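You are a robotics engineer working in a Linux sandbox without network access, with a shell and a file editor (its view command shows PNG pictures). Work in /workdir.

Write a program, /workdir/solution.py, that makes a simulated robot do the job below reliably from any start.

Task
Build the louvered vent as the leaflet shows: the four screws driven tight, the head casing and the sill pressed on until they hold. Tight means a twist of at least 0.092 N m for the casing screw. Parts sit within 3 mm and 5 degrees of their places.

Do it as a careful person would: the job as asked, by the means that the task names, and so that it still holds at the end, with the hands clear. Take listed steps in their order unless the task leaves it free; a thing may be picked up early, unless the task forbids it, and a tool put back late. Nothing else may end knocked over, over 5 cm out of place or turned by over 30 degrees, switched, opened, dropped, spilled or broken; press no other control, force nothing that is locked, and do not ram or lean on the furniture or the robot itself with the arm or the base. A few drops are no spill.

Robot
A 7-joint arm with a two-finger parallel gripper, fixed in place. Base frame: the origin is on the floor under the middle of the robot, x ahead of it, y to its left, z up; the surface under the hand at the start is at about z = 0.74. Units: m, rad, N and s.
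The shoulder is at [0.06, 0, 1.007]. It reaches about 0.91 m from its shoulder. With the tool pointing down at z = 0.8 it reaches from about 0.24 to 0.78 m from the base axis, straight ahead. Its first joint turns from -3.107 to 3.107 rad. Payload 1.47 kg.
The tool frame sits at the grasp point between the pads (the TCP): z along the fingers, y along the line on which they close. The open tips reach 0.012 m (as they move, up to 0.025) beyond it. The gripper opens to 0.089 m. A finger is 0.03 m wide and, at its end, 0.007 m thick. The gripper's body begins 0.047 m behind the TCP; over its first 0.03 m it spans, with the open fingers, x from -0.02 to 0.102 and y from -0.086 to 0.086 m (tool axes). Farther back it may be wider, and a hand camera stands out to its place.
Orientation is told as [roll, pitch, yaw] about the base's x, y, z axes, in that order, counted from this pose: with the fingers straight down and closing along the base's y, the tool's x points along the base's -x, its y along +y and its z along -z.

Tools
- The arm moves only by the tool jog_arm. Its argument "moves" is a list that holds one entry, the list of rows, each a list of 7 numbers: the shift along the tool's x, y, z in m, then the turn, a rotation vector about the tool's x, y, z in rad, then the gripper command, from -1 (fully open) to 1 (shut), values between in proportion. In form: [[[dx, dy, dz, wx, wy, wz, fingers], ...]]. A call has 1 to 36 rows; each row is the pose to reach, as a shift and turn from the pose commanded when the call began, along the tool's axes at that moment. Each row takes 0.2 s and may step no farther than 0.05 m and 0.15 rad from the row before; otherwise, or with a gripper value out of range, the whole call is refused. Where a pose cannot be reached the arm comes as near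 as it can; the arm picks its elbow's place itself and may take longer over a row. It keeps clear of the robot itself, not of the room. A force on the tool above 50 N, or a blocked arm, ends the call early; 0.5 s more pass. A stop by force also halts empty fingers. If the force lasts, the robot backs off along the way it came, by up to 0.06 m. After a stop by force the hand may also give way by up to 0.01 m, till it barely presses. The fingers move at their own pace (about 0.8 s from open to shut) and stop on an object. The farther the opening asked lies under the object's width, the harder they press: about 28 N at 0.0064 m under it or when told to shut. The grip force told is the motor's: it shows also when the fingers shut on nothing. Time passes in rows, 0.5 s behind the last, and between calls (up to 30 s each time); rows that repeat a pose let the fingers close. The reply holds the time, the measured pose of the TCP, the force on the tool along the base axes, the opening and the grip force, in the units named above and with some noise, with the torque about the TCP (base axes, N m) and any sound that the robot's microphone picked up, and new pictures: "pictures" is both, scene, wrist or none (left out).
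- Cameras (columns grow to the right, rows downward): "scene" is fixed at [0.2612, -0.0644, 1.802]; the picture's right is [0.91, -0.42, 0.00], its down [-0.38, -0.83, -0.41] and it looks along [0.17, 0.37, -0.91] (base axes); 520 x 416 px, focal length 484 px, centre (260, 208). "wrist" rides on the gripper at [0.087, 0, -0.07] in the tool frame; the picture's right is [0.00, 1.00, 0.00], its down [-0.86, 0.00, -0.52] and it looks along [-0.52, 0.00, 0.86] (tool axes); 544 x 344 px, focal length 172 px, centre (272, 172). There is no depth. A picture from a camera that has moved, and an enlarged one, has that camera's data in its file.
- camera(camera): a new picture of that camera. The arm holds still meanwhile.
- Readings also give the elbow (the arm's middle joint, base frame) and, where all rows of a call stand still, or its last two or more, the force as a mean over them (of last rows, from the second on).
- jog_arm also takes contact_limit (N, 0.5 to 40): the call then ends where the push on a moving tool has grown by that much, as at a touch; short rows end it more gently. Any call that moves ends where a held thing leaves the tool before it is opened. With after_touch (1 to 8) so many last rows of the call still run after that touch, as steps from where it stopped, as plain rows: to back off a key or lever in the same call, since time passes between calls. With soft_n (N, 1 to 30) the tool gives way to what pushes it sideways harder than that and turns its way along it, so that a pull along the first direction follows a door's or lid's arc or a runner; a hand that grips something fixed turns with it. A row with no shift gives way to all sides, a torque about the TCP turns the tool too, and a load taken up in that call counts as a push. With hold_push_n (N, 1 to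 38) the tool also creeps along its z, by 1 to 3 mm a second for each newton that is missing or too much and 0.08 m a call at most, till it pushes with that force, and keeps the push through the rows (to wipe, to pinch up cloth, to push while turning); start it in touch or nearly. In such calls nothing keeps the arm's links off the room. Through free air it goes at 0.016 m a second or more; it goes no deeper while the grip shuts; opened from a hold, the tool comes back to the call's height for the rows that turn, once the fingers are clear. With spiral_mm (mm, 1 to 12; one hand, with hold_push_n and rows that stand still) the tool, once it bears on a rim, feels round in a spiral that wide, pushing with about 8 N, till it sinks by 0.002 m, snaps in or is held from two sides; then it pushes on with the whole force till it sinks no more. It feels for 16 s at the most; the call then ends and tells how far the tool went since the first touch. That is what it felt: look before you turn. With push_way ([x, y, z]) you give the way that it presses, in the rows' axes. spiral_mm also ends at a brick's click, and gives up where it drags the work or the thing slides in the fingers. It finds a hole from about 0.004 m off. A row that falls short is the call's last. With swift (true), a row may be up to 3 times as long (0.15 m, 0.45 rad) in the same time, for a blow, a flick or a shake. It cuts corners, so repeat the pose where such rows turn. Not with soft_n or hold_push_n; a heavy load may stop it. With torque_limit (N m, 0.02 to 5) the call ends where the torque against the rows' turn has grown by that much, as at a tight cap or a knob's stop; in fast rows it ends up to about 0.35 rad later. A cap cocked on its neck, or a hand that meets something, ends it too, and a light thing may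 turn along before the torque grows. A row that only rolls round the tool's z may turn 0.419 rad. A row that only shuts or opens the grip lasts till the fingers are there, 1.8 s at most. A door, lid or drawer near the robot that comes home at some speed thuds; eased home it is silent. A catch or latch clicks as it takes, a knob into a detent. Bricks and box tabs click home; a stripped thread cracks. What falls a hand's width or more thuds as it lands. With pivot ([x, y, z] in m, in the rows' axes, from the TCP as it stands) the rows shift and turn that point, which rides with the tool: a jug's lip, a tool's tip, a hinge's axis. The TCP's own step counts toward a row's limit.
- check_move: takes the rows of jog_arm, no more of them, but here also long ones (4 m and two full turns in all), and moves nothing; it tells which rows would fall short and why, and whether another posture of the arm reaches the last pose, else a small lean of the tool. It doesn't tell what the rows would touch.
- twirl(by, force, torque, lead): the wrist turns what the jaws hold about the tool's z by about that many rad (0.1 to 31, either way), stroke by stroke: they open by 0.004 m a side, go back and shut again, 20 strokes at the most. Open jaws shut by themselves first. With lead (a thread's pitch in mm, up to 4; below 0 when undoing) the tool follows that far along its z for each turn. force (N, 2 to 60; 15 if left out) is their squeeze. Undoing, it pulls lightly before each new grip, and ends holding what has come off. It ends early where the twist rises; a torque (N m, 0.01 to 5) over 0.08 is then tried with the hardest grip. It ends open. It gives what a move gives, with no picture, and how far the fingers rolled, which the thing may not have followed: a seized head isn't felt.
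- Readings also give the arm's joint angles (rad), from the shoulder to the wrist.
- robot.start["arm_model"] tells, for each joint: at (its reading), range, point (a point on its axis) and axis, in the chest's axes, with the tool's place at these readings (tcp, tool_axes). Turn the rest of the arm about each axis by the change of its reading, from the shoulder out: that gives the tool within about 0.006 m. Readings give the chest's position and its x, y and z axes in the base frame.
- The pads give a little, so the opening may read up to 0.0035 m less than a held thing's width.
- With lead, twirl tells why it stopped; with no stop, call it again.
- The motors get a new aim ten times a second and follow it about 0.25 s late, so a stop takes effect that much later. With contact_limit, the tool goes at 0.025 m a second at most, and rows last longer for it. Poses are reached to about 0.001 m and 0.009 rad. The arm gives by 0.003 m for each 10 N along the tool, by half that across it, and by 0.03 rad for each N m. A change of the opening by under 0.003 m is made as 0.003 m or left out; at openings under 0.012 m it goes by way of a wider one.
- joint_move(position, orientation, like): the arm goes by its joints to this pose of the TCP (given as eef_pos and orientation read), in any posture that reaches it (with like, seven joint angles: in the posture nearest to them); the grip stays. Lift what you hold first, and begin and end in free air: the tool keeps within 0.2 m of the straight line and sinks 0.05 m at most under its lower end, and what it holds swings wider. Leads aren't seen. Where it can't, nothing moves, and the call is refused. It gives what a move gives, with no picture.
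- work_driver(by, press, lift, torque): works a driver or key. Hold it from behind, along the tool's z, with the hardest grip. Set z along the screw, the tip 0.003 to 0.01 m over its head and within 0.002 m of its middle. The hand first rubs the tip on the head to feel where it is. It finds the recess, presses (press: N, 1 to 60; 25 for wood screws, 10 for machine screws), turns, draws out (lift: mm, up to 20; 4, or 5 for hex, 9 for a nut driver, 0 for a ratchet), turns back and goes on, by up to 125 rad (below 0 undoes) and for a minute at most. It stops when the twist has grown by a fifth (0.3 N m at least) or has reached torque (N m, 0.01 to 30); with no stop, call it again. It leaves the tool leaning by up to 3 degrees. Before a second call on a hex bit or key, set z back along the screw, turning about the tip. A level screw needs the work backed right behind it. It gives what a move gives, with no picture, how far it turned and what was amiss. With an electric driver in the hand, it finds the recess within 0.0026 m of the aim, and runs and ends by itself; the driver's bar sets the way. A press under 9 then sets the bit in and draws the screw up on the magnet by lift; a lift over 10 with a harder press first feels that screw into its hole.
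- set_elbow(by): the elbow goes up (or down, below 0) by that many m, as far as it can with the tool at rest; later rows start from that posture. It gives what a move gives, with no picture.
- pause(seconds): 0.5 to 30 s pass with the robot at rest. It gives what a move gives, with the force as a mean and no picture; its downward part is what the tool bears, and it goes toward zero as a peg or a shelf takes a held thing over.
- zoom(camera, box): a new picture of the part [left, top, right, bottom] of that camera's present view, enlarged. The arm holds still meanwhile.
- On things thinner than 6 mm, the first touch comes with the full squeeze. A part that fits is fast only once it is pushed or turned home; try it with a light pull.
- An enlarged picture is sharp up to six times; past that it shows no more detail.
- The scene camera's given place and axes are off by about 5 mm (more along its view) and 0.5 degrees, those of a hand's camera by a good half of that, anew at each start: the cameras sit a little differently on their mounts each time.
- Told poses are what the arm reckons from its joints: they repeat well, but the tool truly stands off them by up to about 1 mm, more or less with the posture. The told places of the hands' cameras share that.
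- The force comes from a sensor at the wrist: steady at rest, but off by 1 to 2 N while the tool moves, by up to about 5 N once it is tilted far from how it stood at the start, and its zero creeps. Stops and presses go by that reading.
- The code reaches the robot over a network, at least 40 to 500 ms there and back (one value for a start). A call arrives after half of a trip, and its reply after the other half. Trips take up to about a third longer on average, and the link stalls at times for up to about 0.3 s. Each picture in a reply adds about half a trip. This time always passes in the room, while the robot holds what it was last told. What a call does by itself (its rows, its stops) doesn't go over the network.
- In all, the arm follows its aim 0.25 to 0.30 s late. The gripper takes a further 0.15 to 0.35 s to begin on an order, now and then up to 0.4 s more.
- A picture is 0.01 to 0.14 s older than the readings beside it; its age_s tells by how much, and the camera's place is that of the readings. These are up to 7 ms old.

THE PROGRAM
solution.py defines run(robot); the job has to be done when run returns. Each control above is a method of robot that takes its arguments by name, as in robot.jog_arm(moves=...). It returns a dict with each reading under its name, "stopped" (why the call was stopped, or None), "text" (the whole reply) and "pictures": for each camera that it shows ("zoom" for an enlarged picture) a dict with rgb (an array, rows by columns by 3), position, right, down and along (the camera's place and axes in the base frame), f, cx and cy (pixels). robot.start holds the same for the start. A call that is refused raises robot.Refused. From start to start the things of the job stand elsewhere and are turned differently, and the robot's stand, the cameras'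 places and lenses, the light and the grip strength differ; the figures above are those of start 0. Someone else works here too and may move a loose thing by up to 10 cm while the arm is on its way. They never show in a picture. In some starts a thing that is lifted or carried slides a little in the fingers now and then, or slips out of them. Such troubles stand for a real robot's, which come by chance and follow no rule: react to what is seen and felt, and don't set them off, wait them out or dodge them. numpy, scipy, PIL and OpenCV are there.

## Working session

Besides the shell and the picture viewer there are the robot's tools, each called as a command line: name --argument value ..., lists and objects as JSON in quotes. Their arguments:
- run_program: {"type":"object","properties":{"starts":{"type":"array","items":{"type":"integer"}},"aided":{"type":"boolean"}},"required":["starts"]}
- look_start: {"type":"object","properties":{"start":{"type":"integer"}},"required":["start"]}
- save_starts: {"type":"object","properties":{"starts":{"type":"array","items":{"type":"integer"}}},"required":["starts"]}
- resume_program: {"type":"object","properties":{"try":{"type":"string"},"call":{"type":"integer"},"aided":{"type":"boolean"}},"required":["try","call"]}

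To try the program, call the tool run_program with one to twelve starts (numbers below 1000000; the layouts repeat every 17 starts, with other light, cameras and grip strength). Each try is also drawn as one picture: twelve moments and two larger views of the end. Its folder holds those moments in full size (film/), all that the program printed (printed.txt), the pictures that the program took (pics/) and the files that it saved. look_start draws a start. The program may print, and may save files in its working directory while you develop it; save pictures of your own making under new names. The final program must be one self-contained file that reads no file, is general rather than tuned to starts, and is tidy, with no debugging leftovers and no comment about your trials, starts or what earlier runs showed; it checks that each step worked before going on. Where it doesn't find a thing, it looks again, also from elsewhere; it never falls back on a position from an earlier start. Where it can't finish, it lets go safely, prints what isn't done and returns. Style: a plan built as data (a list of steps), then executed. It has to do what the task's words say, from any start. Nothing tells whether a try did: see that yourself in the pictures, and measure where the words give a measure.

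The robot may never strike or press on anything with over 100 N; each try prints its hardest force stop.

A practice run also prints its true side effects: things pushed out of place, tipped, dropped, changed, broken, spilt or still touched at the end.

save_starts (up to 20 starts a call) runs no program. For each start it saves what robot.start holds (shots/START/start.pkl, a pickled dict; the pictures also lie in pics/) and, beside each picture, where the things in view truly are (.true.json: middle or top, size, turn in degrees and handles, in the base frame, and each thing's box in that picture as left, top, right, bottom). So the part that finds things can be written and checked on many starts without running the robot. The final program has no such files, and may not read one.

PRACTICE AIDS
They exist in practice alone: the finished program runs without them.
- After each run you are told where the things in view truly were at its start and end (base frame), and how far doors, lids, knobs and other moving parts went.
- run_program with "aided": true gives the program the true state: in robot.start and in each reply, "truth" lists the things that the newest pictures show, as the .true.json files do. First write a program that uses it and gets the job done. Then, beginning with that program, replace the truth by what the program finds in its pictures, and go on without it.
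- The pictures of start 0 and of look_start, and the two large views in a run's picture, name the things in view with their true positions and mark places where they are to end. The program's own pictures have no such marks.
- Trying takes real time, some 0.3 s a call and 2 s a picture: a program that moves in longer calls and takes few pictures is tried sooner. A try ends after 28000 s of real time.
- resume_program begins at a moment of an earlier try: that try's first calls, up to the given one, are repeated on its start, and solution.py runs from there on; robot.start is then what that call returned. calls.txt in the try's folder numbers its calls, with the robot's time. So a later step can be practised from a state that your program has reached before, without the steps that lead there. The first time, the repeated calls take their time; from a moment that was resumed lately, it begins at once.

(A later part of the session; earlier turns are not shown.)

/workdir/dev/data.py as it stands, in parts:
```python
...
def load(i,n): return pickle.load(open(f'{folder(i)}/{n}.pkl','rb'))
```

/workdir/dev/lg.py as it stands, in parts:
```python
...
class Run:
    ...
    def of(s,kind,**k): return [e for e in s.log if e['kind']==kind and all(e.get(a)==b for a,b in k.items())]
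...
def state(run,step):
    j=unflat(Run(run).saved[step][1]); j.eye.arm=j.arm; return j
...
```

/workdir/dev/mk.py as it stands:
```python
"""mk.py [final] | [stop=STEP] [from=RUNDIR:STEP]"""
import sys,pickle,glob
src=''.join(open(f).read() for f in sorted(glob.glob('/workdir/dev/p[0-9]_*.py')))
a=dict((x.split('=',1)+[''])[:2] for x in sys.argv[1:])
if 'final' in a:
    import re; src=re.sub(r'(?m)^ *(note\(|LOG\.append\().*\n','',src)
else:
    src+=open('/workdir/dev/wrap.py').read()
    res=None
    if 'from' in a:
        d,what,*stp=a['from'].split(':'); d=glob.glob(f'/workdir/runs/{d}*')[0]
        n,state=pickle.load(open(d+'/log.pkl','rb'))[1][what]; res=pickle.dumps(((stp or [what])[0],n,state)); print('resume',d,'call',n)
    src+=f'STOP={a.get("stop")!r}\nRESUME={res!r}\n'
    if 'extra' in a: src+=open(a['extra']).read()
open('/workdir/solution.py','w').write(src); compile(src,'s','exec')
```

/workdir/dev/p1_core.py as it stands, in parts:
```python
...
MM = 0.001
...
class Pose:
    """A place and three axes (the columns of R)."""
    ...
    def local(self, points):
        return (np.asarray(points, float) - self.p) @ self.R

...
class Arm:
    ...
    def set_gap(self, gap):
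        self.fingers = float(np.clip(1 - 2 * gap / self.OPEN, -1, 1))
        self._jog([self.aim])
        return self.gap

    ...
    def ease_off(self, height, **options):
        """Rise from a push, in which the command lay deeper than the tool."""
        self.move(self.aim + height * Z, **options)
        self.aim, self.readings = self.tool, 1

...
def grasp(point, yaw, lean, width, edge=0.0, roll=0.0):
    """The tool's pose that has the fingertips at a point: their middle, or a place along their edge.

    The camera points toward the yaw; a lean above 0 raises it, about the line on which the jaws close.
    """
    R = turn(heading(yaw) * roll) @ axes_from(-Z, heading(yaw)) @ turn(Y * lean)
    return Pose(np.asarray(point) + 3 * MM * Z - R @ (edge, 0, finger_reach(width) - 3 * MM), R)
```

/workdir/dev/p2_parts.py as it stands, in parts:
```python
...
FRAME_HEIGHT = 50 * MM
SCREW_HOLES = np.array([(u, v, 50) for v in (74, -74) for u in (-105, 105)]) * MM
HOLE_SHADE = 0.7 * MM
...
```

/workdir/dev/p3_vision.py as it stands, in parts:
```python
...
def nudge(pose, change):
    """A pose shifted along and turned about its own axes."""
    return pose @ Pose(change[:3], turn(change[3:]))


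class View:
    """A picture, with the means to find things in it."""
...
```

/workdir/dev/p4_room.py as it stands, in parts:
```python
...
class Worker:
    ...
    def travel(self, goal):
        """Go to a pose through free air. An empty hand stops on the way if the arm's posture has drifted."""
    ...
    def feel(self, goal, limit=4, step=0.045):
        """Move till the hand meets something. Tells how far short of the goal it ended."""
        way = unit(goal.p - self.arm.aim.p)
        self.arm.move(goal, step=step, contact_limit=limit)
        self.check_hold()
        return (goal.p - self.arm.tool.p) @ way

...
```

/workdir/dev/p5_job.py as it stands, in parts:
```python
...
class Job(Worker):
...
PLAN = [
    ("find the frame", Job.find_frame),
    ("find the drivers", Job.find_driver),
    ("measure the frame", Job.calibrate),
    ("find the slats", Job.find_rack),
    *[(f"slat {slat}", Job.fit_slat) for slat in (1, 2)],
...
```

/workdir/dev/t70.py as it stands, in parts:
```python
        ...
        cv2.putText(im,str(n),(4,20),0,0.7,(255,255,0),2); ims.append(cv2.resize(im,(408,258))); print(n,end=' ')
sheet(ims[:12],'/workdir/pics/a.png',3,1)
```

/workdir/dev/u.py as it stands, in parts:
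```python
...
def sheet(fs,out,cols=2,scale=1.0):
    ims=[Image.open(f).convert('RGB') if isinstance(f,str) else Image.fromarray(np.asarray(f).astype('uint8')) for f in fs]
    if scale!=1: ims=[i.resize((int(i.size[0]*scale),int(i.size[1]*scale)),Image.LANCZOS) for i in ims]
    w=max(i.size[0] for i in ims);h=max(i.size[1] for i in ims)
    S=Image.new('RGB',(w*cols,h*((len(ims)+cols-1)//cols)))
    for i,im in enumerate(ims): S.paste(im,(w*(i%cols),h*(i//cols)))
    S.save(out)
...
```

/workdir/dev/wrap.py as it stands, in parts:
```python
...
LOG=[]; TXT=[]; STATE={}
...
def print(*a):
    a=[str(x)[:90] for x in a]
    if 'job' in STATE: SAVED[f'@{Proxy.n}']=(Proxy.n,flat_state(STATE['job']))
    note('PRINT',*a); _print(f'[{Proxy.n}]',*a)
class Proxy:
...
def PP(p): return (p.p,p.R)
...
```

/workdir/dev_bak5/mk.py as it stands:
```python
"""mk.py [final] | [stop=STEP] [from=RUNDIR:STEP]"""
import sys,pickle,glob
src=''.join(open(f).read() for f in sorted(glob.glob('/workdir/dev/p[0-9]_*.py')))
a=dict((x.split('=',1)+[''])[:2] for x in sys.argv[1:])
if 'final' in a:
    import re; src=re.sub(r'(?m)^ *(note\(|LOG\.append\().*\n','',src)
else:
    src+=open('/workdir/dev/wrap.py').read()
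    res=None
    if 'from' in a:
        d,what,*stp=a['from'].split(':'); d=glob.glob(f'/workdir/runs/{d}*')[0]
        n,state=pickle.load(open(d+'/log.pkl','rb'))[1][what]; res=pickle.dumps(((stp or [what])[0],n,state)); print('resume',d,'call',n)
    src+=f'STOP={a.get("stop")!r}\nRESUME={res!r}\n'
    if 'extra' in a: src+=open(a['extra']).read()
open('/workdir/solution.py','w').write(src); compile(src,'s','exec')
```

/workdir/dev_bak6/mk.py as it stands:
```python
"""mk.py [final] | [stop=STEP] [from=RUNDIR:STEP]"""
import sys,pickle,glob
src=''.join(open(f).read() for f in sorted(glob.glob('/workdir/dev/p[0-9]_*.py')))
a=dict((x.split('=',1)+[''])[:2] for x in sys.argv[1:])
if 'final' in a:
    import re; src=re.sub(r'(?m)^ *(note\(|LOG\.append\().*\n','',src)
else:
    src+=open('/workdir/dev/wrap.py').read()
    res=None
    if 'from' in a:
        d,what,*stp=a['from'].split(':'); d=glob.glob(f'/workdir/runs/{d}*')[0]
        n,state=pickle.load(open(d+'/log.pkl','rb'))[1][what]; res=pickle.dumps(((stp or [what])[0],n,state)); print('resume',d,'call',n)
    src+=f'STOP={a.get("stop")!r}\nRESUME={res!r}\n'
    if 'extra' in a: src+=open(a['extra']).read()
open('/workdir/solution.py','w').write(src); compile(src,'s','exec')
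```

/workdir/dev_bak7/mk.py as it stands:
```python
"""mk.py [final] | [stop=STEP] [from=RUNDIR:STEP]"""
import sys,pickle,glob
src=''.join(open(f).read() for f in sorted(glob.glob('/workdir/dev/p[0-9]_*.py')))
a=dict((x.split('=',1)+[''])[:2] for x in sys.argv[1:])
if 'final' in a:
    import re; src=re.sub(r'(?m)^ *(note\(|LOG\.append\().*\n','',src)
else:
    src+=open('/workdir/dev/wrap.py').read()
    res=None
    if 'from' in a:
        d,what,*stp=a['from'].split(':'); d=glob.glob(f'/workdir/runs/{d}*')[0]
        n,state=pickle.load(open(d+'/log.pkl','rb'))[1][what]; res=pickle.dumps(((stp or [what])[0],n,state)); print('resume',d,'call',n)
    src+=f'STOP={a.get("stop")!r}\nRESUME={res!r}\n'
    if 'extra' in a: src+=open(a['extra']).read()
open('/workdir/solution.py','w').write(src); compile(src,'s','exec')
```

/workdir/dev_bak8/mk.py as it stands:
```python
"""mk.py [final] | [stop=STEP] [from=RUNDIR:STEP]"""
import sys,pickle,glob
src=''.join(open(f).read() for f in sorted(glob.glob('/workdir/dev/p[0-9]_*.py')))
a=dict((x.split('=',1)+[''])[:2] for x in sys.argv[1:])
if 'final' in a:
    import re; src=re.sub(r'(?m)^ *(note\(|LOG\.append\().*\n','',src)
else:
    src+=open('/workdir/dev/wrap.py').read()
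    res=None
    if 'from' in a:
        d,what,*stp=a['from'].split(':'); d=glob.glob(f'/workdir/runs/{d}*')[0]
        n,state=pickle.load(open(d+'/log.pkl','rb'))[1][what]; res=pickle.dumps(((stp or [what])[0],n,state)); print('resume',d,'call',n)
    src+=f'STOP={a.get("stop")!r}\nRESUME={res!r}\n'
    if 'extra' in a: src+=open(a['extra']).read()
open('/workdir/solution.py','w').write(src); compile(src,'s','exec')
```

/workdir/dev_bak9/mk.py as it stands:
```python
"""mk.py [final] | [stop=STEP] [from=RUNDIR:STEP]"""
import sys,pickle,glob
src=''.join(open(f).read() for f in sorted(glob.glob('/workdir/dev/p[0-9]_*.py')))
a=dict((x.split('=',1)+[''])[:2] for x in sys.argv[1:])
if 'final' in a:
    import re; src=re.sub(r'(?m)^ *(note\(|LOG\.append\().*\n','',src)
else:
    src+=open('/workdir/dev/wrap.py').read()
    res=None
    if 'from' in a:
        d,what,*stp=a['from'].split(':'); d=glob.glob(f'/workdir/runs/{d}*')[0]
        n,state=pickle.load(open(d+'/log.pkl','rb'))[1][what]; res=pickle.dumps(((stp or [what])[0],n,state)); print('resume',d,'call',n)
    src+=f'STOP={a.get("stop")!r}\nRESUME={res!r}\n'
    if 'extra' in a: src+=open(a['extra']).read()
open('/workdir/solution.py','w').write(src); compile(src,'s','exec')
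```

```bash
cd /workdir/dev && grep -n "def hole" -A42 p3_vision.py; grep -n "def calibrate" -B22 -A32 p3_vision.py; grep "  cal \|LOCATE" /workdir/runs/104_start148/log.txt | tail -8; for d in /workdir/runs/104_* /workdir/runs/098_* /workdir/runs/092_*; do echo ${d##*/} $(grep "  cal " $d/log.txt | tail -1); done
```

```text
171:    def hole(self, place, diameter, reach):
172-        """The pixel of a dark round hole in a level face, near a place; None if there is none."""
173-        step, radius = diameter / 24, 12
174-        flat, points = self.flatten(np.exp(self.tones[..., 2]), place, reach + diameter, step)
175-        ticks = np.arange(-2 * radius, 2 * radius + 1)
176-        apart = np.hypot(ticks[None], ticks[:, None])
177-        inner, outer = apart < 0.75 * radius, (apart > 1.2 * radius) & (apart < 1.6 * radius)
178-        rim = cv2.erode(cv2.blur(flat, (5, 5)), np.uint8(outer))
179-        contrast = rim - cv2.filter2D(flat, -1, np.float32(inner / inner.sum()))
180-        contrast = contrast[2 * radius:-2 * radius, 2 * radius:-2 * radius]
181-        row, column = np.unravel_index(contrast.argmax(), contrast.shape)
182-        window = np.s_[row:row + len(ticks), column:column + len(ticks)]
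183-        bright, dark = np.median(flat[window][outer]), np.median(flat[window][inner])
184-        if contrast.max() < 0.2 * bright or dark >= 0.65 * bright:
185-            return None
186-        weight = np.clip(2 * (bright - flat[window]) / (bright - dark) - 0.5, 0, 1) * (apart < 1.4 * radius)
187-        if not 0.6 < weight.sum() / (np.pi * radius ** 2) < 1.35:
188-            return None
189-        return self.project(np.tensordot(weight, points[window], 2) / weight.sum())
190-
191-    def point(self, side, place, *reaches):
192-        """The tip of an upright pointed bar on the level of a place, and how clearly it shows.
193-
194-        side: the bar's outline, by height above the tip and half width.
195-        reaches: how far from the place to search, along the line of sight and across it.
196-        """
197-        sight = place - self.camera.p
198-        step, way = 0.2 * MM, unit(sight * (1, 1, 0))
199-        side = side * (sight @ way, -sight[2]) / (-sight[2] - side[:, :1])
200-        half = int(side.max() / step) + 1
201-        along, across = (np.arange(-int(reach / step) - half, int(reach / step) + half + 1) * step for reach in reaches)
202-        points = place + along[:, None, None] * way + across[None, :, None] * np.cross(Z, way)
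203-        flat = np.exp(self.sample(self.tones[..., 2], self.project(points), cv2.BORDER_REPLICATE))
204-        slope = np.clip(np.gradient(flat, axis=1) / (0.05 * np.percentile(flat, 80)), -1, 1)
205-        scores = []
206-        for sign, start in product((1, -1), range(len(side) - 1)):
207-            line = np.zeros((2 * half + 1, 2 * half + 1), np.float32)
208-            cv2.line(line, *np.int32(side[start:start + 2, ::-1] * (sign, 1) / step + half + 0.5), 1, 2)
209-            scores.append(cv2.filter2D(sign * slope, -1, line / line.sum()))
210-        score = (np.mean(scores, 0) + np.min(scores, 0))[half:-half, half:-half].ravel() / 2
211-        points = points[half:-half, half:-half].reshape(-1, 3)
212-        score *= self.shows(points)
213-        best = np.argmax(score - 5 * np.linalg.norm(points - place, axis=1))
371-        half = self.size / 2 * np.clip(((high - low) / self.size).max(), 1 / 6, 0.999)
372-        middle = np.clip((low + high) / 2, half, self.size - half)
373-        box = [float(edge) for edge in (*(middle - half), *(middle + half))]
374-        return self._view(self.arm.robot.zoom(camera="wrist", box=box)["pictures"]["zoom"])
375-
376-    def aimed(self, target, yaw, slant, distance):
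377-        """The tool's pose for seeing a target, clear of the fingers; the sight slants toward the yaw."""
378-        sight = np.sin(slant) * heading(yaw) - np.cos(slant) * Z
379-        axes = axes_from(sight, np.cross(heading(yaw), Z)) @ turn(-8 * DEG * X)
380-        return Pose(target - distance * sight, axes) @ self.mount.inv()
381-
382-    @staticmethod
383-    def locate(sightings, frame):
384-        """The frame's pose on the table from (view, hole, pixel) sightings, and the worst miss."""
385-        def misses(values):
386-            pose = nudge(frame, np.r_[values[:2], 0, 0, 0, values[2]])
387-            return np.concatenate([(view.project(pose @ hole) - pixel) * view.pixel_size(frame @ hole) / MM
388-                                   for view, hole, pixel in sightings])
389-
390-        answer = least_squares(misses, np.zeros(3), x_scale=0.005)
391-        return nudge(frame, np.r_[answer.x[:2], 0, 0, 0, answer.x[2]]), np.abs(answer.fun).max() * MM
392-
393:    def calibrate(self, sightings, frame):
394-        """Find the camera's true mounting and the frame's pose from (view, hole, pixel) sightings."""
395-        play = np.array([4 * MM] * 3 + [0.006] * 3)
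396-
397-        def unpack(values):
398-            shift = np.r_[values[6:9], 0, 0, values[9]]
399-            return nudge(Pose(), values[:6]), nudge(frame, shift)
400-
401-        def misses(values):
402-            correction, pose = unpack(values)
403-            return np.concatenate([(view.project(pose @ hole, view.told @ correction) - pixel)
404-                                   * view.pixel_size(frame @ hole) / (0.3 * MM)
405-                                   for view, hole, pixel in sightings] + [values[:6] / play])
406-
407-        answer = least_squares(misses, np.zeros(10), loss="soft_l1", x_scale=0.005)
408-        self.correction, pose = unpack(answer.x)
409-        return pose, 0.3 * MM * np.median(np.abs(answer.fun[:-6]))
[55]    cal [1.3 4.  0.3] [ 4.8 -3.8  5.7] frame [497.3 286.  743.4] -44.91 miss 0.48
[62]    cal [1.5 3.8 0.4] [ 4.4 -4.2  5.3] frame [497.4 285.9 743.5] -44.87 miss 0.57
[68]    cal [1.1 3.7 0.3] [ 4.2 -3.7  6. ] frame [497.4 285.9 743.6] -44.92 miss 0.52
[73]    cal [1.3 3.9 0.3] [ 4.6 -4.1  6. ] frame [497.4 285.9 743.5] -44.93 miss 0.53
[78]    cal [1.4 3.8 0.4] [ 4.5 -4.2  5.6] frame [497.4 285.9 743.4] -44.89 miss 0.56
[83]    cal [1.2 3.6 0.5] [ 4.2 -3.7  5.9] frame [497.4 286.  743.5] -44.91 miss 0.55
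[88]    cal [1.3 3.6 0.3] [ 4.3 -3.8  5.9] frame [497.5 286.  743.5] -44.93 miss 0.50
[141]    LOCATE [-1.2 -1.3  0. ] -0.03130995110040296 0.7612817289329598
104_start140 [50] cal [3.3 0.3 6. ] [-1.6 3.7 0.9] frame [462.7 321.4 738.1] -45.11 miss 0.16
104_start141 [46] cal [-1.3 0.3 3.3] [-2.2 -5.2 2.5] frame [498.8 358.1 739.8] -44.90 miss 0.23
104_start142 [45] cal [ 0.7 1.6 -4.2] [-1.3 -0.1 -0.5] frame [426.4 427.4 742. ] -44.83 miss 0.27
104_start143 [49] cal [-0.9 0.7 -0.2] [ 0.1 -0.2 0.5] frame [464.3 322.6 740.2] -45.13 miss 0.16
104_start144 [49] cal [ 2.3 -0.5 2.1] [-1.7 -2.1 -1.3] frame [605.5 149.8 739.1] -90.01 miss 0.12
104_start145 [51] cal [-3.7 2.2 -6. ] [ 3.8 -1.4 1.6] frame [ 555.1 -149.1 739.6] -89.99 miss 0.06
104_start146 [48] cal [-1.7 3.4 -0.8] [-1.5 -1.7 1. ] frame [463.4 392.5 739.3] -45.05 miss 0.08
104_start147 [47] cal [-1.5 0.8 2.7] [ 3.2 0.1 -1.1] frame [497.8 285.6 739.5] -45.03 miss 0.18
104_start148 [88] cal [1.3 3.6 0.3] [ 4.3 -3.8 5.9] frame [497.5 286. 743.5] -44.93 miss 0.50
104_start149 [51] cal [-2.4 0.5 8.8] [-2.8 0.1 -0.9] frame [392. 392.5 739.7] -45.00 miss 0.05
104_start150 [48] cal [ 1.4 -0.4 1.9] [ 3.2 -1.5 0.4] frame [570.1 426.6 740.3] -45.04 miss 0.09
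104_start151 [52] cal [-2.4 -0.4 0. ] [-1.4 0.9 -2.1] frame [ 504.8 -100.1 740.2] -90.07 miss 0.12
098_start113 [49] cal [-0.2 1. 3.8] [-1.3 3.3 0.8] frame [497.3 286.6 738.2] -44.95 miss 0.17
098_start118 [45] cal [-0.3 2.6 1.8] [-3.1 -0.9 -0.3] frame [498.8 427.2 738.6] -45.05 miss 0.11
098_start121 [48] cal [-0.2 2.7 -0. ] [ 0.4 -1. -1.7] frame [534. 392.2 740.1] -45.06 miss 0.08
098_start123 [51] cal [ 0.7 0.3 -5.3] [ 0.2 -1.5 -0.9] frame [462.9 321.6 739.5] -45.01 miss 0.08
098_start124 [49] cal [-1.5 0.8 -0.8] [-3.6 -0.8 1.1] frame [498.3 356.6 740. ] -44.97 miss 0.10
098_start125 [46] cal [-2.4 1.8 -3.4] [1.2 2.2 1. ] frame [427.8 428. 739.6] -45.00 miss 0.05
098_start126 [48] cal [ 0.3 -0.4 4.8] [ 3.7 -3. 2.4] frame [462.7 322. 739.4] -44.90 miss 0.06
098_start127 [50] cal [-2.9 0.1 -1.7] [ 0.3 -0.2 -1.2] frame [605.2 149.8 741.2] -89.94 miss 0.14
092_start111 [47] cal [-0.4 -1.1 -1.3] [1.7 0.7 0.9] frame [ 554.9 -150. 740.2] -90.08 miss 0.07
092_start118 [45] cal [-0.2 2.2 1.9] [-3.8 -0.9 0.2] frame [498.9 427.2 738.6] -45.11 miss 0.12
```

```bash
cd /workdir/dev && sed -n 1,76p p3_vision.py && grep -n "hole" wrap.py && cat > t73.py <<'EOF'
__name__='x'; exec(open('/workdir/dev/lg.py').read())
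j=state('104_start148','find the slats')
print(len(j.sightings))
r=Run('104_start148')
print(r.of('hole')[0].keys())
EOF
python3 t73.py
```

```text
# ---------------------------------------------------------------- pictures

def camera_of(picture):
    return Pose(picture["position"], np.column_stack([picture["right"], picture["down"], picture["along"]]))


def tones(rgb):
    red, green, blue = np.log(cv2.GaussianBlur(rgb.astype(np.float32), (0, 0), 0.7) + 4).transpose(2, 0, 1)
    return np.dstack([red - green, blue - green, green])


def table_tone(rgb):
    """The commonest tone among the greenish pixels."""
    pixels = tones(rgb).reshape(-1, 3)
    pixels = pixels[(pixels[:, 0] < -0.02) & (pixels[:, 0] + pixels[:, 1] < -0.15) & (pixels[:, 2] > 3.8)]
    if len(pixels) < 2000:
        raise Trouble("the table is not in view")
    tone = np.median(pixels, 0)
    for _ in range(5):
        tone = np.median(pixels[np.linalg.norm(pixels[:, :2] - tone[:2], axis=1) < 0.06], 0)
    return tone


def nudge(pose, change):
    """A pose shifted along and turned about its own axes."""
    return pose @ Pose(change[:3], turn(change[3:]))


class View:
    """A picture, with the means to find things in it."""

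    def __init__(self, picture, correction, table, hand=()):
        self.rgb, self.told = picture["rgb"], camera_of(picture)
        self.camera = self.told @ correction
        self.f, self.centre = picture["f"], np.array([picture["cx"], picture["cy"]]) - 0.5
        self.tones = tones(self.rgb) - np.float32(table)
        self.depth = np.full(self.rgb.shape[:2], 9.0, np.float32)
        self.open = np.zeros(self.rgb.shape[:2], np.float32)
        self.open[4:-4, 4:-4] = 1
        for corners in hand:
            cv2.fillConvexPoly(self.open, cv2.convexHull(np.int32(self.project(corners))), 0)

    def project(self, points, camera=None):
        local = (camera or self.camera).local(points)
        return self.centre + self.f * local[..., :2] / np.maximum(local[..., 2:], 1e-3)

    def shows(self, points):
        """Which of the points lie in the picture, and not behind the hand or a known thing."""
        points = np.atleast_2d(points)
        pixels = self.project(points)[None]
        before = self.camera.local(points)[:, 2] < self.sample(self.depth, pixels)[0] + 3 * MM
        return before & (self.sample(self.open, pixels)[0] > 0.9)

    def pixel_size(self, points):
        return self.camera.local(points)[..., 2] / self.f

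    def ray(self, pixel):
        """The way in which a pixel looks, per metre of depth."""
        return np.insert((pixel - self.centre) / self.f, 2, 1, axis=-1) @ self.camera.R.T

    def at_height(self, pixel, z):
        ray = self.ray(pixel)
        return self.camera.p + ray * (z - self.camera.p[2]) / ray[2]

    def likeness(self, material):
        """How much each pixel looks like a material, from 0 to 1. A burnt-out colour is only a bound."""
        if material.startswith("not "):
            return 1 - self.likeness(material[4:])
        tone, hue, light = MATERIALS[material]
        off = (self.tones - np.float32(tone)) / np.float32([hue, hue, light])
        off[..., 0] = np.where(self.rgb[..., 0] > 243, np.maximum(off[..., 0], 0), off[..., 0])
        off[..., 1] = np.where(self.rgb[..., 1] > 243, np.minimum(off[..., 1], 0), off[..., 1])
        return np.exp(-0.5 * (off ** 2).sum(-1))

50:_hole=View.hole
51:def hole(s,place,diameter,reach):
52:    r=_hole(s,place,diameter,reach)
53:    note('   hole',None if r is None else uv(s.at_height(r,place[2])))
54:    LOG.append(dict(kind='hole',step=STATE.get('what'),place=place,diameter=diameter,reach=reach,pixel=r,**vinfo(s)))
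56:View.hole=hole
50
dict_keys(['kind', 'step', 'place', 'diameter', 'reach', 'pixel', 'n', 'cam', 'told', 'table', 'hand', 'truth'])
```

```bash
cd /workdir/dev && cat > t73.py <<'EOF'
__name__='x'; exec(open('/workdir/dev/lg.py').read())
np.set_printoptions(precision=2,suppress=True,linewidth=200)
def sightings(name):
    r=Run(name); out=[]
    j=state(name,'slat 1')
    for e in r.of('hole'):
        if e['pixel'] is None or e['step'] not in('find the frame','measure the frame'): continue
        P=json.load(open(r.file[e['n']][:-3]+'json'))
        H=SCREW_HOLES-HOLE_SHADE*Z
        h=H[np.argmin(np.linalg.norm(j.frame@H-e['place'],axis=1))]
        out.append((Pose(*e['told']),P['f'],np.array([P['cx'],P['cy']])-0.5,h,e['pixel'],e['n']))
    return out,j.frame
def fit(S,frame,extra):
    play=np.array([4*MM]*3+[0.006]*3)
    def res(v):
        cor=nudge(Pose(),v[:6]); fr=nudge(frame,np.r_[v[6:9],0,0,v[9]]); ex=np.zeros(2); ex[:extra]=v[10:]
        o=[]
        for told,f,c,h,px,n in S:
            l=(told@cor).local(fr@h); xy=l[:2]/l[2]; xy=xy*(1+ex[0]+ex[1]*xy@xy)
            o.append((c+f*xy-px)*l[2]/f/(0.3*MM))
        return np.concatenate(o+[v[:6]/play])
    a=least_squares(res,np.zeros(10+extra),loss='soft_l1',x_scale=0.005)
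    return a.x,a.fun[:-6].reshape(-1,2)*0.3,nudge(frame,np.r_[a.x[6:9],0,0,a.x[9]])
if sys.argv[1:]:
  for name in sys.argv[1:]:
    S,fr=sightings(name)
    for ex in (0,1,2):
        x,f,p=fit(S,fr,ex); print(name,ex,'miss %.2f'%np.median(abs(f)),x[:3]*1000,x[3:6]*1000,'f,k%',x[10:]*100,p.p*1000)
    if len(sys.argv)==2:
        x,f,p=fit(S,fr,0)
        for s,ff in list(zip(S,f))[:27]: print(s[5],s[3][:2]*1000,ff)
EOF
python3 t73.py 104_start148; python3 t73.py 104_start142 104_start141 104_start140 104_start146
```

```text
104_start148 0 miss 0.50 [1.25 3.6  0.34] [ 7.47 -6.64 10.23] f,k% [] [497.46 286.04 743.56]
104_start148 1 miss 0.41 [1.13 2.83 4.93] [ 5.37 -6.22  9.41] f,k% [-2.37] [497.45 286.08 743.94]
104_start148 2 miss 0.42 [1.09 3.17 3.83] [ 6.51 -6.04  9.08] f,k% [-1.94  0.18] [497.46 286.07 743.75]
6 [-105.   74.] [-0.89 -0.86]
7 [105.  74.] [ 0.06 -1.27]
8 [-105.  -74.] [-0.67 -0.15]
9 [105. -74.] [ 0.48 -0.58]
14 [-105.   74.] [ 0.19 -0.29]
15 [105.  74.] [0.89 0.51]
16 [-105.  -74.] [ 0.3  -0.53]
17 [105. -74.] [-0.23  0.84]
19 [-105.   74.] [-1.12  0.17]
21 [-105.  -74.] [-0.17  0.18]
22 [105. -74.] [-2.29  0.14]
25 [-105.   74.] [-1.02  0.64]
26 [105.  74.] [0.25 0.56]
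27 [-105.  -74.] [-1.35 -0.53]
30 [-105.   74.] [-0.87 -1.04]
31 [105.  74.] [ 0.49 -1.61]
32 [-105.  -74.] [-0.5   0.01]
33 [105. -74.] [ 1.03 -0.66]
36 [105.  74.] [-0.07  0.17]
38 [105. -74.] [ 0.86 -0.79]
41 [105.  74.] [1.26 0.83]
42 [-105.  -74.] [ 2.16 -0.1 ]
43 [105. -74.] [0.7 0.3]
45 [-105.   74.] [0.47 1.03]
46 [105.  74.] [-0.3   0.12]
47 [-105.  -74.] [0.83 0.24]
48 [105. -74.] [-0.2  -0.31]
104_start142 0 miss 0.27 [ 0.7   1.58 -4.15] [-2.33 -0.16 -0.78] f,k% [] [426.41 427.4  742.01]
104_start142 1 miss 0.26 [ 0.72  1.46 -3.55] [-2.78 -0.21 -0.8 ] f,k% [-0.37] [426.45 427.38 742.12]
104_start142 2 miss 0.31 [ 0.65  1.56 -4.38] [-2.42  0.22 -0.47] f,k% [-0.13  0.2 ] [426.47 427.38 742.06]
104_start141 0 miss 0.23 [-1.3   0.3   3.33] [-3.93 -9.14  4.27] f,k% [] [498.77 358.12 739.82]
104_start141 1 miss 0.23 [-1.3   0.32  3.14] [-3.85 -9.12  4.27] f,k% [0.13] [498.77 358.11 739.78]
104_start141 2 miss 0.24 [-1.36  0.23  3.86] [-4.16 -8.83  4.5 ] f,k% [-0.1  -0.15] [498.77 358.12 739.82]
104_start140 0 miss 0.15 [3.34 0.26 6.02] [-2.71  6.48  1.56] f,k% [] [462.72 321.38 738.07]
104_start140 1 miss 0.13 [3.43 0.31 5.52] [-2.55  6.18  1.4 ] f,k% [0.26] [462.72 321.38 738.02]
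104_start140 2 miss 0.14 [3.37 0.38 5.25] [-2.31  6.39  1.5 ] f,k% [0.35 0.06] [462.72 321.37 737.99]
104_start146 0 miss 0.08 [-1.67  3.37 -0.78] [-2.58 -2.92  1.66] f,k% [] [463.44 392.53 739.33]
104_start146 1 miss 0.07 [-1.67  3.39 -0.96] [-2.52 -2.92  1.66] f,k% [0.1] [463.44 392.53 739.31]
104_start146 2 miss 0.07 [-1.67  3.38 -0.92] [-2.55 -2.93  1.66] f,k% [ 0.09 -0.01] [463.44 392.53 739.31]
```

```bash
cd /workdir/dev && cat > t74.py <<'EOF'
exec(open('/workdir/dev/t73.py').read().split('if sys.argv')[0])
name=sys.argv[1]; r=Run(name); S,fr=sightings(name); x,f,p=fit(S,fr,0)
ims=[]
for (told,ff,c,h,px,n),res in list(zip(S,f))[:27]:
    P=json.load(open(r.file[n][:-3]+'json'))
    im=np.array(Image.open(r.file[n]).convert('RGB')); l=told.local(fr@h); w=int(9*MM*ff/l[2])
    M=np.array([[130/(2*w),0,65-px[0]*130/(2*w)],[0,130/(2*w),65-px[1]*130/(2*w)]])
    o=cv2.warpAffine(im,M,(130,130),flags=cv2.INTER_CUBIC)
    cv2.drawMarker(o,(65,65),(255,0,255),0,9); q=65+res*130/18
    cv2.drawMarker(o,(int(q[0]),int(q[1])),(0,255,255),0,9)
    cv2.putText(o,f"{n} {P.get('age_s')}",(2,12),0,0.4,(255,255,0),1); ims.append(o)
print(P.keys())
sheet(ims,'/workdir/pics/a.png',9,1)
EOF
python3 t74.py 104_start148
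```

```text
dict_keys(['position', 'right', 'down', 'along', 'f', 'cx', 'cy', 'age_s'])
```

View /workdir/pics/a.png

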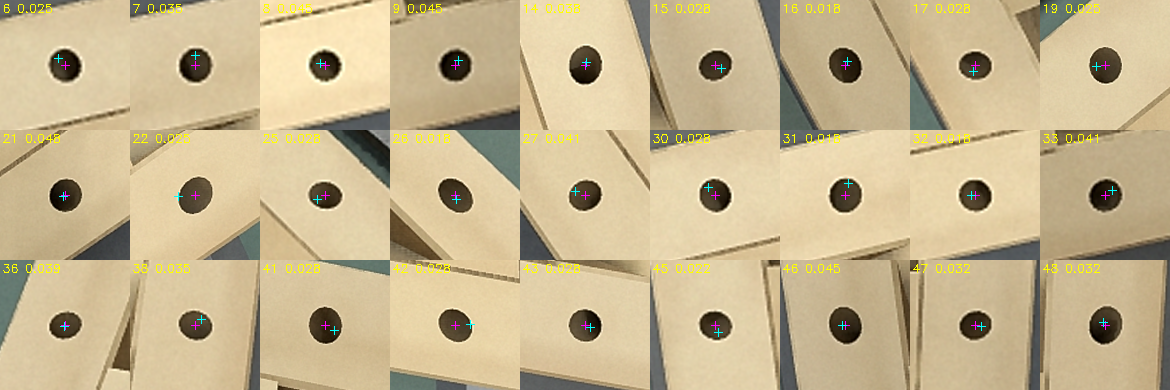

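```bash
cd /workdir/dev && cat > t75.py <<'EOF'
exec(open('/workdir/dev/t73.py').read().split('if sys.argv')[0])
N=dict(f=1,k=1,pp=2,tilt=2,aspect=1,scale=2)
def fit2(S,frame,ks):
    play=np.array([4*MM]*3+[0.006]*3)
    def res(v):
        e={k:np.zeros(n) for k,n in N.items()}; i=10
        for k in ks: e[k]=v[i:i+N[k]]; i+=N[k]
        cor=nudge(Pose(),v[:6]); fr=nudge(frame,np.r_[v[6:9],e['tilt'],v[9]])
        o=[]
        for told,f,c,h,px,n in S:
            l=(told@cor).local(fr@(h*np.r_[1+e['scale'],1])); xy=l[:2]/l[2]; xy=xy*(1+e['f']+e['k']*(xy@xy))*(1,1+e['aspect'][0])+e['pp']
            o.append((c+f*xy-px)*l[2]/f/(0.3*MM))
        return np.concatenate(o+[v[:6]/play])
    a=least_squares(res,np.zeros(10+sum(N[k] for k in ks)),loss='soft_l1',x_scale=0.005)
    return a.x,a.fun[:-6].reshape(-1,2)*0.3,nudge(frame,np.r_[a.x[6:9],0,0,a.x[9]])
if __name__=='x' and sys.argv[1:]:
  for name in sys.argv[1:]:
    S,fr=sightings(name); S=S[:28]
    for ks in ([],['f'],['pp'],['tilt'],['aspect'],['scale'],['f','pp'],['f','k','pp','aspect'],['f','k','pp','aspect','tilt','scale']):
        x,f,p=fit2(S,fr,ks); print(name[4:],ks,'miss %.2f rms %.2f'%(np.median(abs(f)),np.sqrt((f**2).mean())),x[:3]*1000,x[3:6]*1000,'%',x[10:]*100,p.p*1000)
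EOF
python3 t75.py 104_start148 104_start142
```

```text
start148 [] miss 0.52 rms 0.79 [1.3  4.01 0.39] [ 8.75 -6.6   9.63] % [] [497.36 285.94 743.43]
start148 ['f'] miss 0.32 rms 0.55 [1.14 2.95 4.67] [ 5.66 -5.76  8.46] % [-2.17] [497.36 285.96 743.83]
start148 ['pp'] miss 0.34 rms 0.80 [ 1.16  4.42 -0.82] [-0.87 -6.81  8.77] % [-0.09  1.22] [497.49 285.95 743.56]
start148 ['tilt'] miss 0.51 rms 0.77 [1.27 3.98 0.43] [ 8.69 -6.49  9.73] % [-0.27 -0.01] [497.31 285.87 743.43]
start148 ['aspect'] miss 0.51 rms 0.73 [1.3  4.22 1.12] [ 9.2  -6.53  9.69] % [-0.49] [497.27 285.95 743.3 ]
start148 ['scale'] miss 0.40 rms 0.57 [1.2  3.06 1.06] [ 5.99 -6.48  8.4 ] % [-0.87 -0.68] [497.15 285.88 744.26]
start148 ['f', 'pp'] miss 0.32 rms 0.54 [1.46 3.14 4.19] [ 4.15 -4.79  8.97] % [-2.02  0.25  0.24] [497.4  285.97 743.91]
start148 ['f', 'k', 'pp', 'aspect'] miss 0.33 rms 0.51 [1.58 3.86 2.85] [ 2.92 -4.86  8.38] % [-1.36  0.17  0.29  0.59 -0.38] [497.41 286.   743.55]
start148 ['f', 'k', 'pp', 'aspect', 'tilt', 'scale'] miss 0.24 rms 0.45 [1.56 3.94 1.06] [ 2.86 -5.03  8.89] % [-0.5   0.32  0.28  0.64 -0.29  0.35 -0.05 -0.5  -0.33] [497.38 286.04 743.96]
start142 [] miss 0.27 rms 0.49 [ 0.7   1.58 -4.15] [-2.33 -0.16 -0.78] % [] [426.41 427.4  742.01]
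start142 ['f'] miss 0.26 rms 0.47 [ 0.72  1.46 -3.55] [-2.78 -0.21 -0.8 ] % [-0.37] [426.45 427.38 742.12]
start142 ['pp'] miss 0.19 rms 0.47 [ 1.02  1.7  -4.55] [-4.62  2.23 -0.22] % [0.38 0.29] [426.5  427.38 742.07]
start142 ['tilt'] miss 0.31 rms 0.48 [ 0.71  1.52 -4.17] [-2.5  -0.17 -0.81] % [-0.17  0.02] [426.38 427.37 742.01]
start142 ['aspect'] miss 0.29 rms 0.48 [ 0.55  1.62 -3.95] [-2.4   0.43 -0.5 ] % [-0.25] [426.47 427.38 742.06]
start142 ['scale'] miss 0.28 rms 0.46 [ 0.77  1.41 -4.07] [-2.75 -0.3  -0.8 ] % [-0.23 -0.17] [426.45 427.39 742.21]
start142 ['f', 'pp'] miss 0.24 rms 0.45 [ 1.06  1.57 -3.91] [-3.91  2.01 -0.38] % [-0.3   0.37  0.16] [426.51 427.36 742.14]
start142 ['f', 'k', 'pp', 'aspect'] miss 0.22 rms 0.42 [ 1.13  1.7  -4.58] [-3.76  0.93 -1.04] % [-0.07  0.19  0.26  0.19 -0.13] [426.53 427.37 742.12]
start142 ['f', 'k', 'pp', 'aspect', 'tilt', 'scale'] miss 0.18 rms 0.42 [ 1.15  1.7  -4.96] [-3.42  1.06 -0.8 ] % [ 0.15  0.23  0.29  0.16 -0.13  0.12 -0.1  -0.19 -0.  ] [426.56 427.41 742.2 ]
```

```bash
cd /workdir/dev && sed -n 1,60p wrap.py | cut -c1-220; sed -n 340,375p p3_vision.py
```

```text
# ======== debug wrapper (not part of the final program)
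import pickle, time, copyreg, os
np.set_printoptions(precision=1, suppress=True, linewidth=200)
LOG=[]; TXT=[]; STATE={}
def note(*a):
    TXT.append(f'[{Proxy.n}] '+' '.join(str(x) for x in a))
_print=print
def print(*a):
    a=[str(x)[:90] for x in a]
    if 'job' in STATE: SAVED[f'@{Proxy.n}']=(Proxy.n,flat_state(STATE['job']))
    note('PRINT',*a); _print(f'[{Proxy.n}]',*a)
class Proxy:
    n=0; last=None; truth=None
    def __init__(s,r): s._r=r; s.start=r.start; s.Refused=r.Refused
    def __getattr__(s,name):
        f=getattr(s._r,name)
        def call(**k):
            r=f(**k); Proxy.n+=1; Proxy.last=r
            if name in('zoom','camera'): Proxy.truth=r.get('truth')
            else:
                heard=[l for l in r['text'].split('\n') if l.startswith('heard')]
                if r.get('stopped') or heard or 'hold_push_n' in k or STATE.get('verbose'): note('   ',name,{a:b for a,b in k.items() if a not in('moves','push_way')},'stop:',(r.get('stopped') or '').replace('the force o
            return r
        return call
def PP(p): return (p.p,p.R)
def vinfo(v): return dict(n=v.n,cam=PP(v.camera),told=PP(v.told),table=v.table_,hand=v.hand_,truth=v.truth)
_vi=View.__init__
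def vi(s,picture,correction,table,hand=()):
    _vi(s,picture,correction,table,hand); s.n=Proxy.n; s.table_=table; s.hand_=hand; s.truth=Proxy.truth
    LOG.append(dict(kind='view',step=STATE.get('what'),**vinfo(s)))
View.__init__=vi
def uv(p):
    j=STATE['job']; return ((j.frame.local(p) if j.frame else p)*1000)
_fit=View.fit
def fit(s,part,pose,play,reach):
    out,share=_fit(s,part,pose,play,reach); d=pose.inv()@out
    note('   fit',part.name,'share %.2f'%share,'at',uv(out.p),'d',d.p*1000,np.degrees(turn_of(d.R)))
    LOG.append(dict(kind='fit',step=STATE.get('what'),part=part.name,pose=PP(pose),out=PP(out),play=play,reach=reach,share=share,held=STATE['job'].part is part,**vinfo(s)))
    return out,share
View.fit=fit
_search=View.search
def search(s,faces,middle,span,step,count=1,spacing=0.03):
    r=_search(s,faces,middle,span,step,count,spacing)
    note('   search',faces[0][0],[('%.2f'%a,*np.round(uv(p.p)[:2]).astype(int).tolist()) for a,p in r])
    LOG.append(dict(kind='search',step=STATE.get('what'),faces=faces,middle=middle,span=span,stepsize=step,found=[(a,PP(p)) for a,p in r],**vinfo(s)))
    return r
View.search=search
_hole=View.hole
def hole(s,place,diameter,reach):
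    r=_hole(s,place,diameter,reach)
    note('   hole',None if r is None else uv(s.at_height(r,place[2])))
    LOG.append(dict(kind='hole',step=STATE.get('what'),place=place,diameter=diameter,reach=reach,pixel=r,**vinfo(s)))
    return r
View.hole=hole
_cal=Eye.calibrate
def cal(s,*a):
    r=_cal(s,*a); note('   cal',s.correction.p*1000,np.degrees(turn_of(s.correction.R))*10,'frame',r[0].p*1000,'%.2f'%np.degrees(r[0].yaw),'miss %.2f'%(r[1]*1000)); return r
Eye.calibrate=cal
            centres, turns = centres[rows, scores[rows].argmax(1)], turns[rows, scores[rows].argmax(1)]
        return Pose(centres[0], turns[0]) @ Pose(-self.part.middle), scores.max()


class Eye:
    """The camera on the hand."""

    def __init__(self, arm):
        self.arm = arm
        picture = arm.robot.start["pictures"]["wrist"]
        self.mount = arm.tool.inv() @ camera_of(picture)
        self.f, self.centre = picture["f"], np.array([picture["cx"], picture["cy"]])
        self.size = np.array(picture["rgb"].shape[1::-1])
        self.correction, self.table = Pose(), None

    def _view(self, picture):
        hand = [self.arm.tool @ corners for corners in hand_blocks(self.arm.gap)]
        return View(picture, self.correction, self.table, hand)

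    def whole(self):
        picture = self.arm.robot.camera(camera="wrist")["pictures"]["wrist"]
        if self.table is None:
            self.table = table_tone(picture["rgb"][:self.size[1] // 2])
        return self._view(picture)

    def look(self, points, margin=0.01):
        """A picture of some points and a margin round them, as large as it can be."""
        local = (self.arm.tool @ self.mount @ self.correction).local(np.atleast_2d(points))
        depth = np.maximum(local[:, 2:], 0.02)
        pixels, rim = self.centre + self.f * local[:, :2] / depth, self.f * margin / depth
        low, high = np.clip((pixels - rim).min(0), 0, self.size), np.clip((pixels + rim).max(0), 0, self.size)
        half = self.size / 2 * np.clip(((high - low) / self.size).max(), 1 / 6, 0.999)
        middle = np.clip((low + high) / 2, half, self.size - half)
        box = [float(edge) for edge in (*(middle - half), *(middle + half))]
        return self._view(self.arm.robot.zoom(camera="wrist", box=box)["pictures"]["zoom"])
```

```bash
cd /workdir/dev && cat > xq.py <<'EOF'
_vi2=View.__init__
def vi2(s,*a,**k):
    _vi2(s,*a,**k); arm=STATE['job'].arm
    LOG.append(dict(kind='q',n=Proxy.n,q=np.array(Proxy.last['joint angles']),tool=PP(arm.tool)))
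View.__init__=vi2
_calib=Job.calibrate
def calib(self):
    try: _calib(self)
    except Trouble as t: print(t)
    self.arm.set_gap(0)
    for u,v in ((0,-73),(0,73),(-130,-73),(130,-73)):
        goal=grasp(self.frame@(u*MM,v*MM,FRAME_HEIGHT),self.frame.yaw+np.pi/2,0,0)
        self.travel(goal+0.01*Z)
        h=self.feel(goal-8*MM*Z,2.5,2*MM)-8*MM
        print('touch',u,v,'%.2f'%(h*1000),'table %.2f'%((self.table+h)*1000), self.arm.force)
        LOG.append(dict(kind='touch',n=Proxy.n,q=self.arm.q,tool=PP(self.arm.tool),h=h))
        self.arm.ease_off(0.02)
    pickle.dump(self.arm.robot.start['arm_model'],open('model.pkl','wb'))
PLAN[2]=("measure the frame",calib)
EOF
python3 mk.py "stop=find the slats" extra=xq.py
```

```text
(no output)
```

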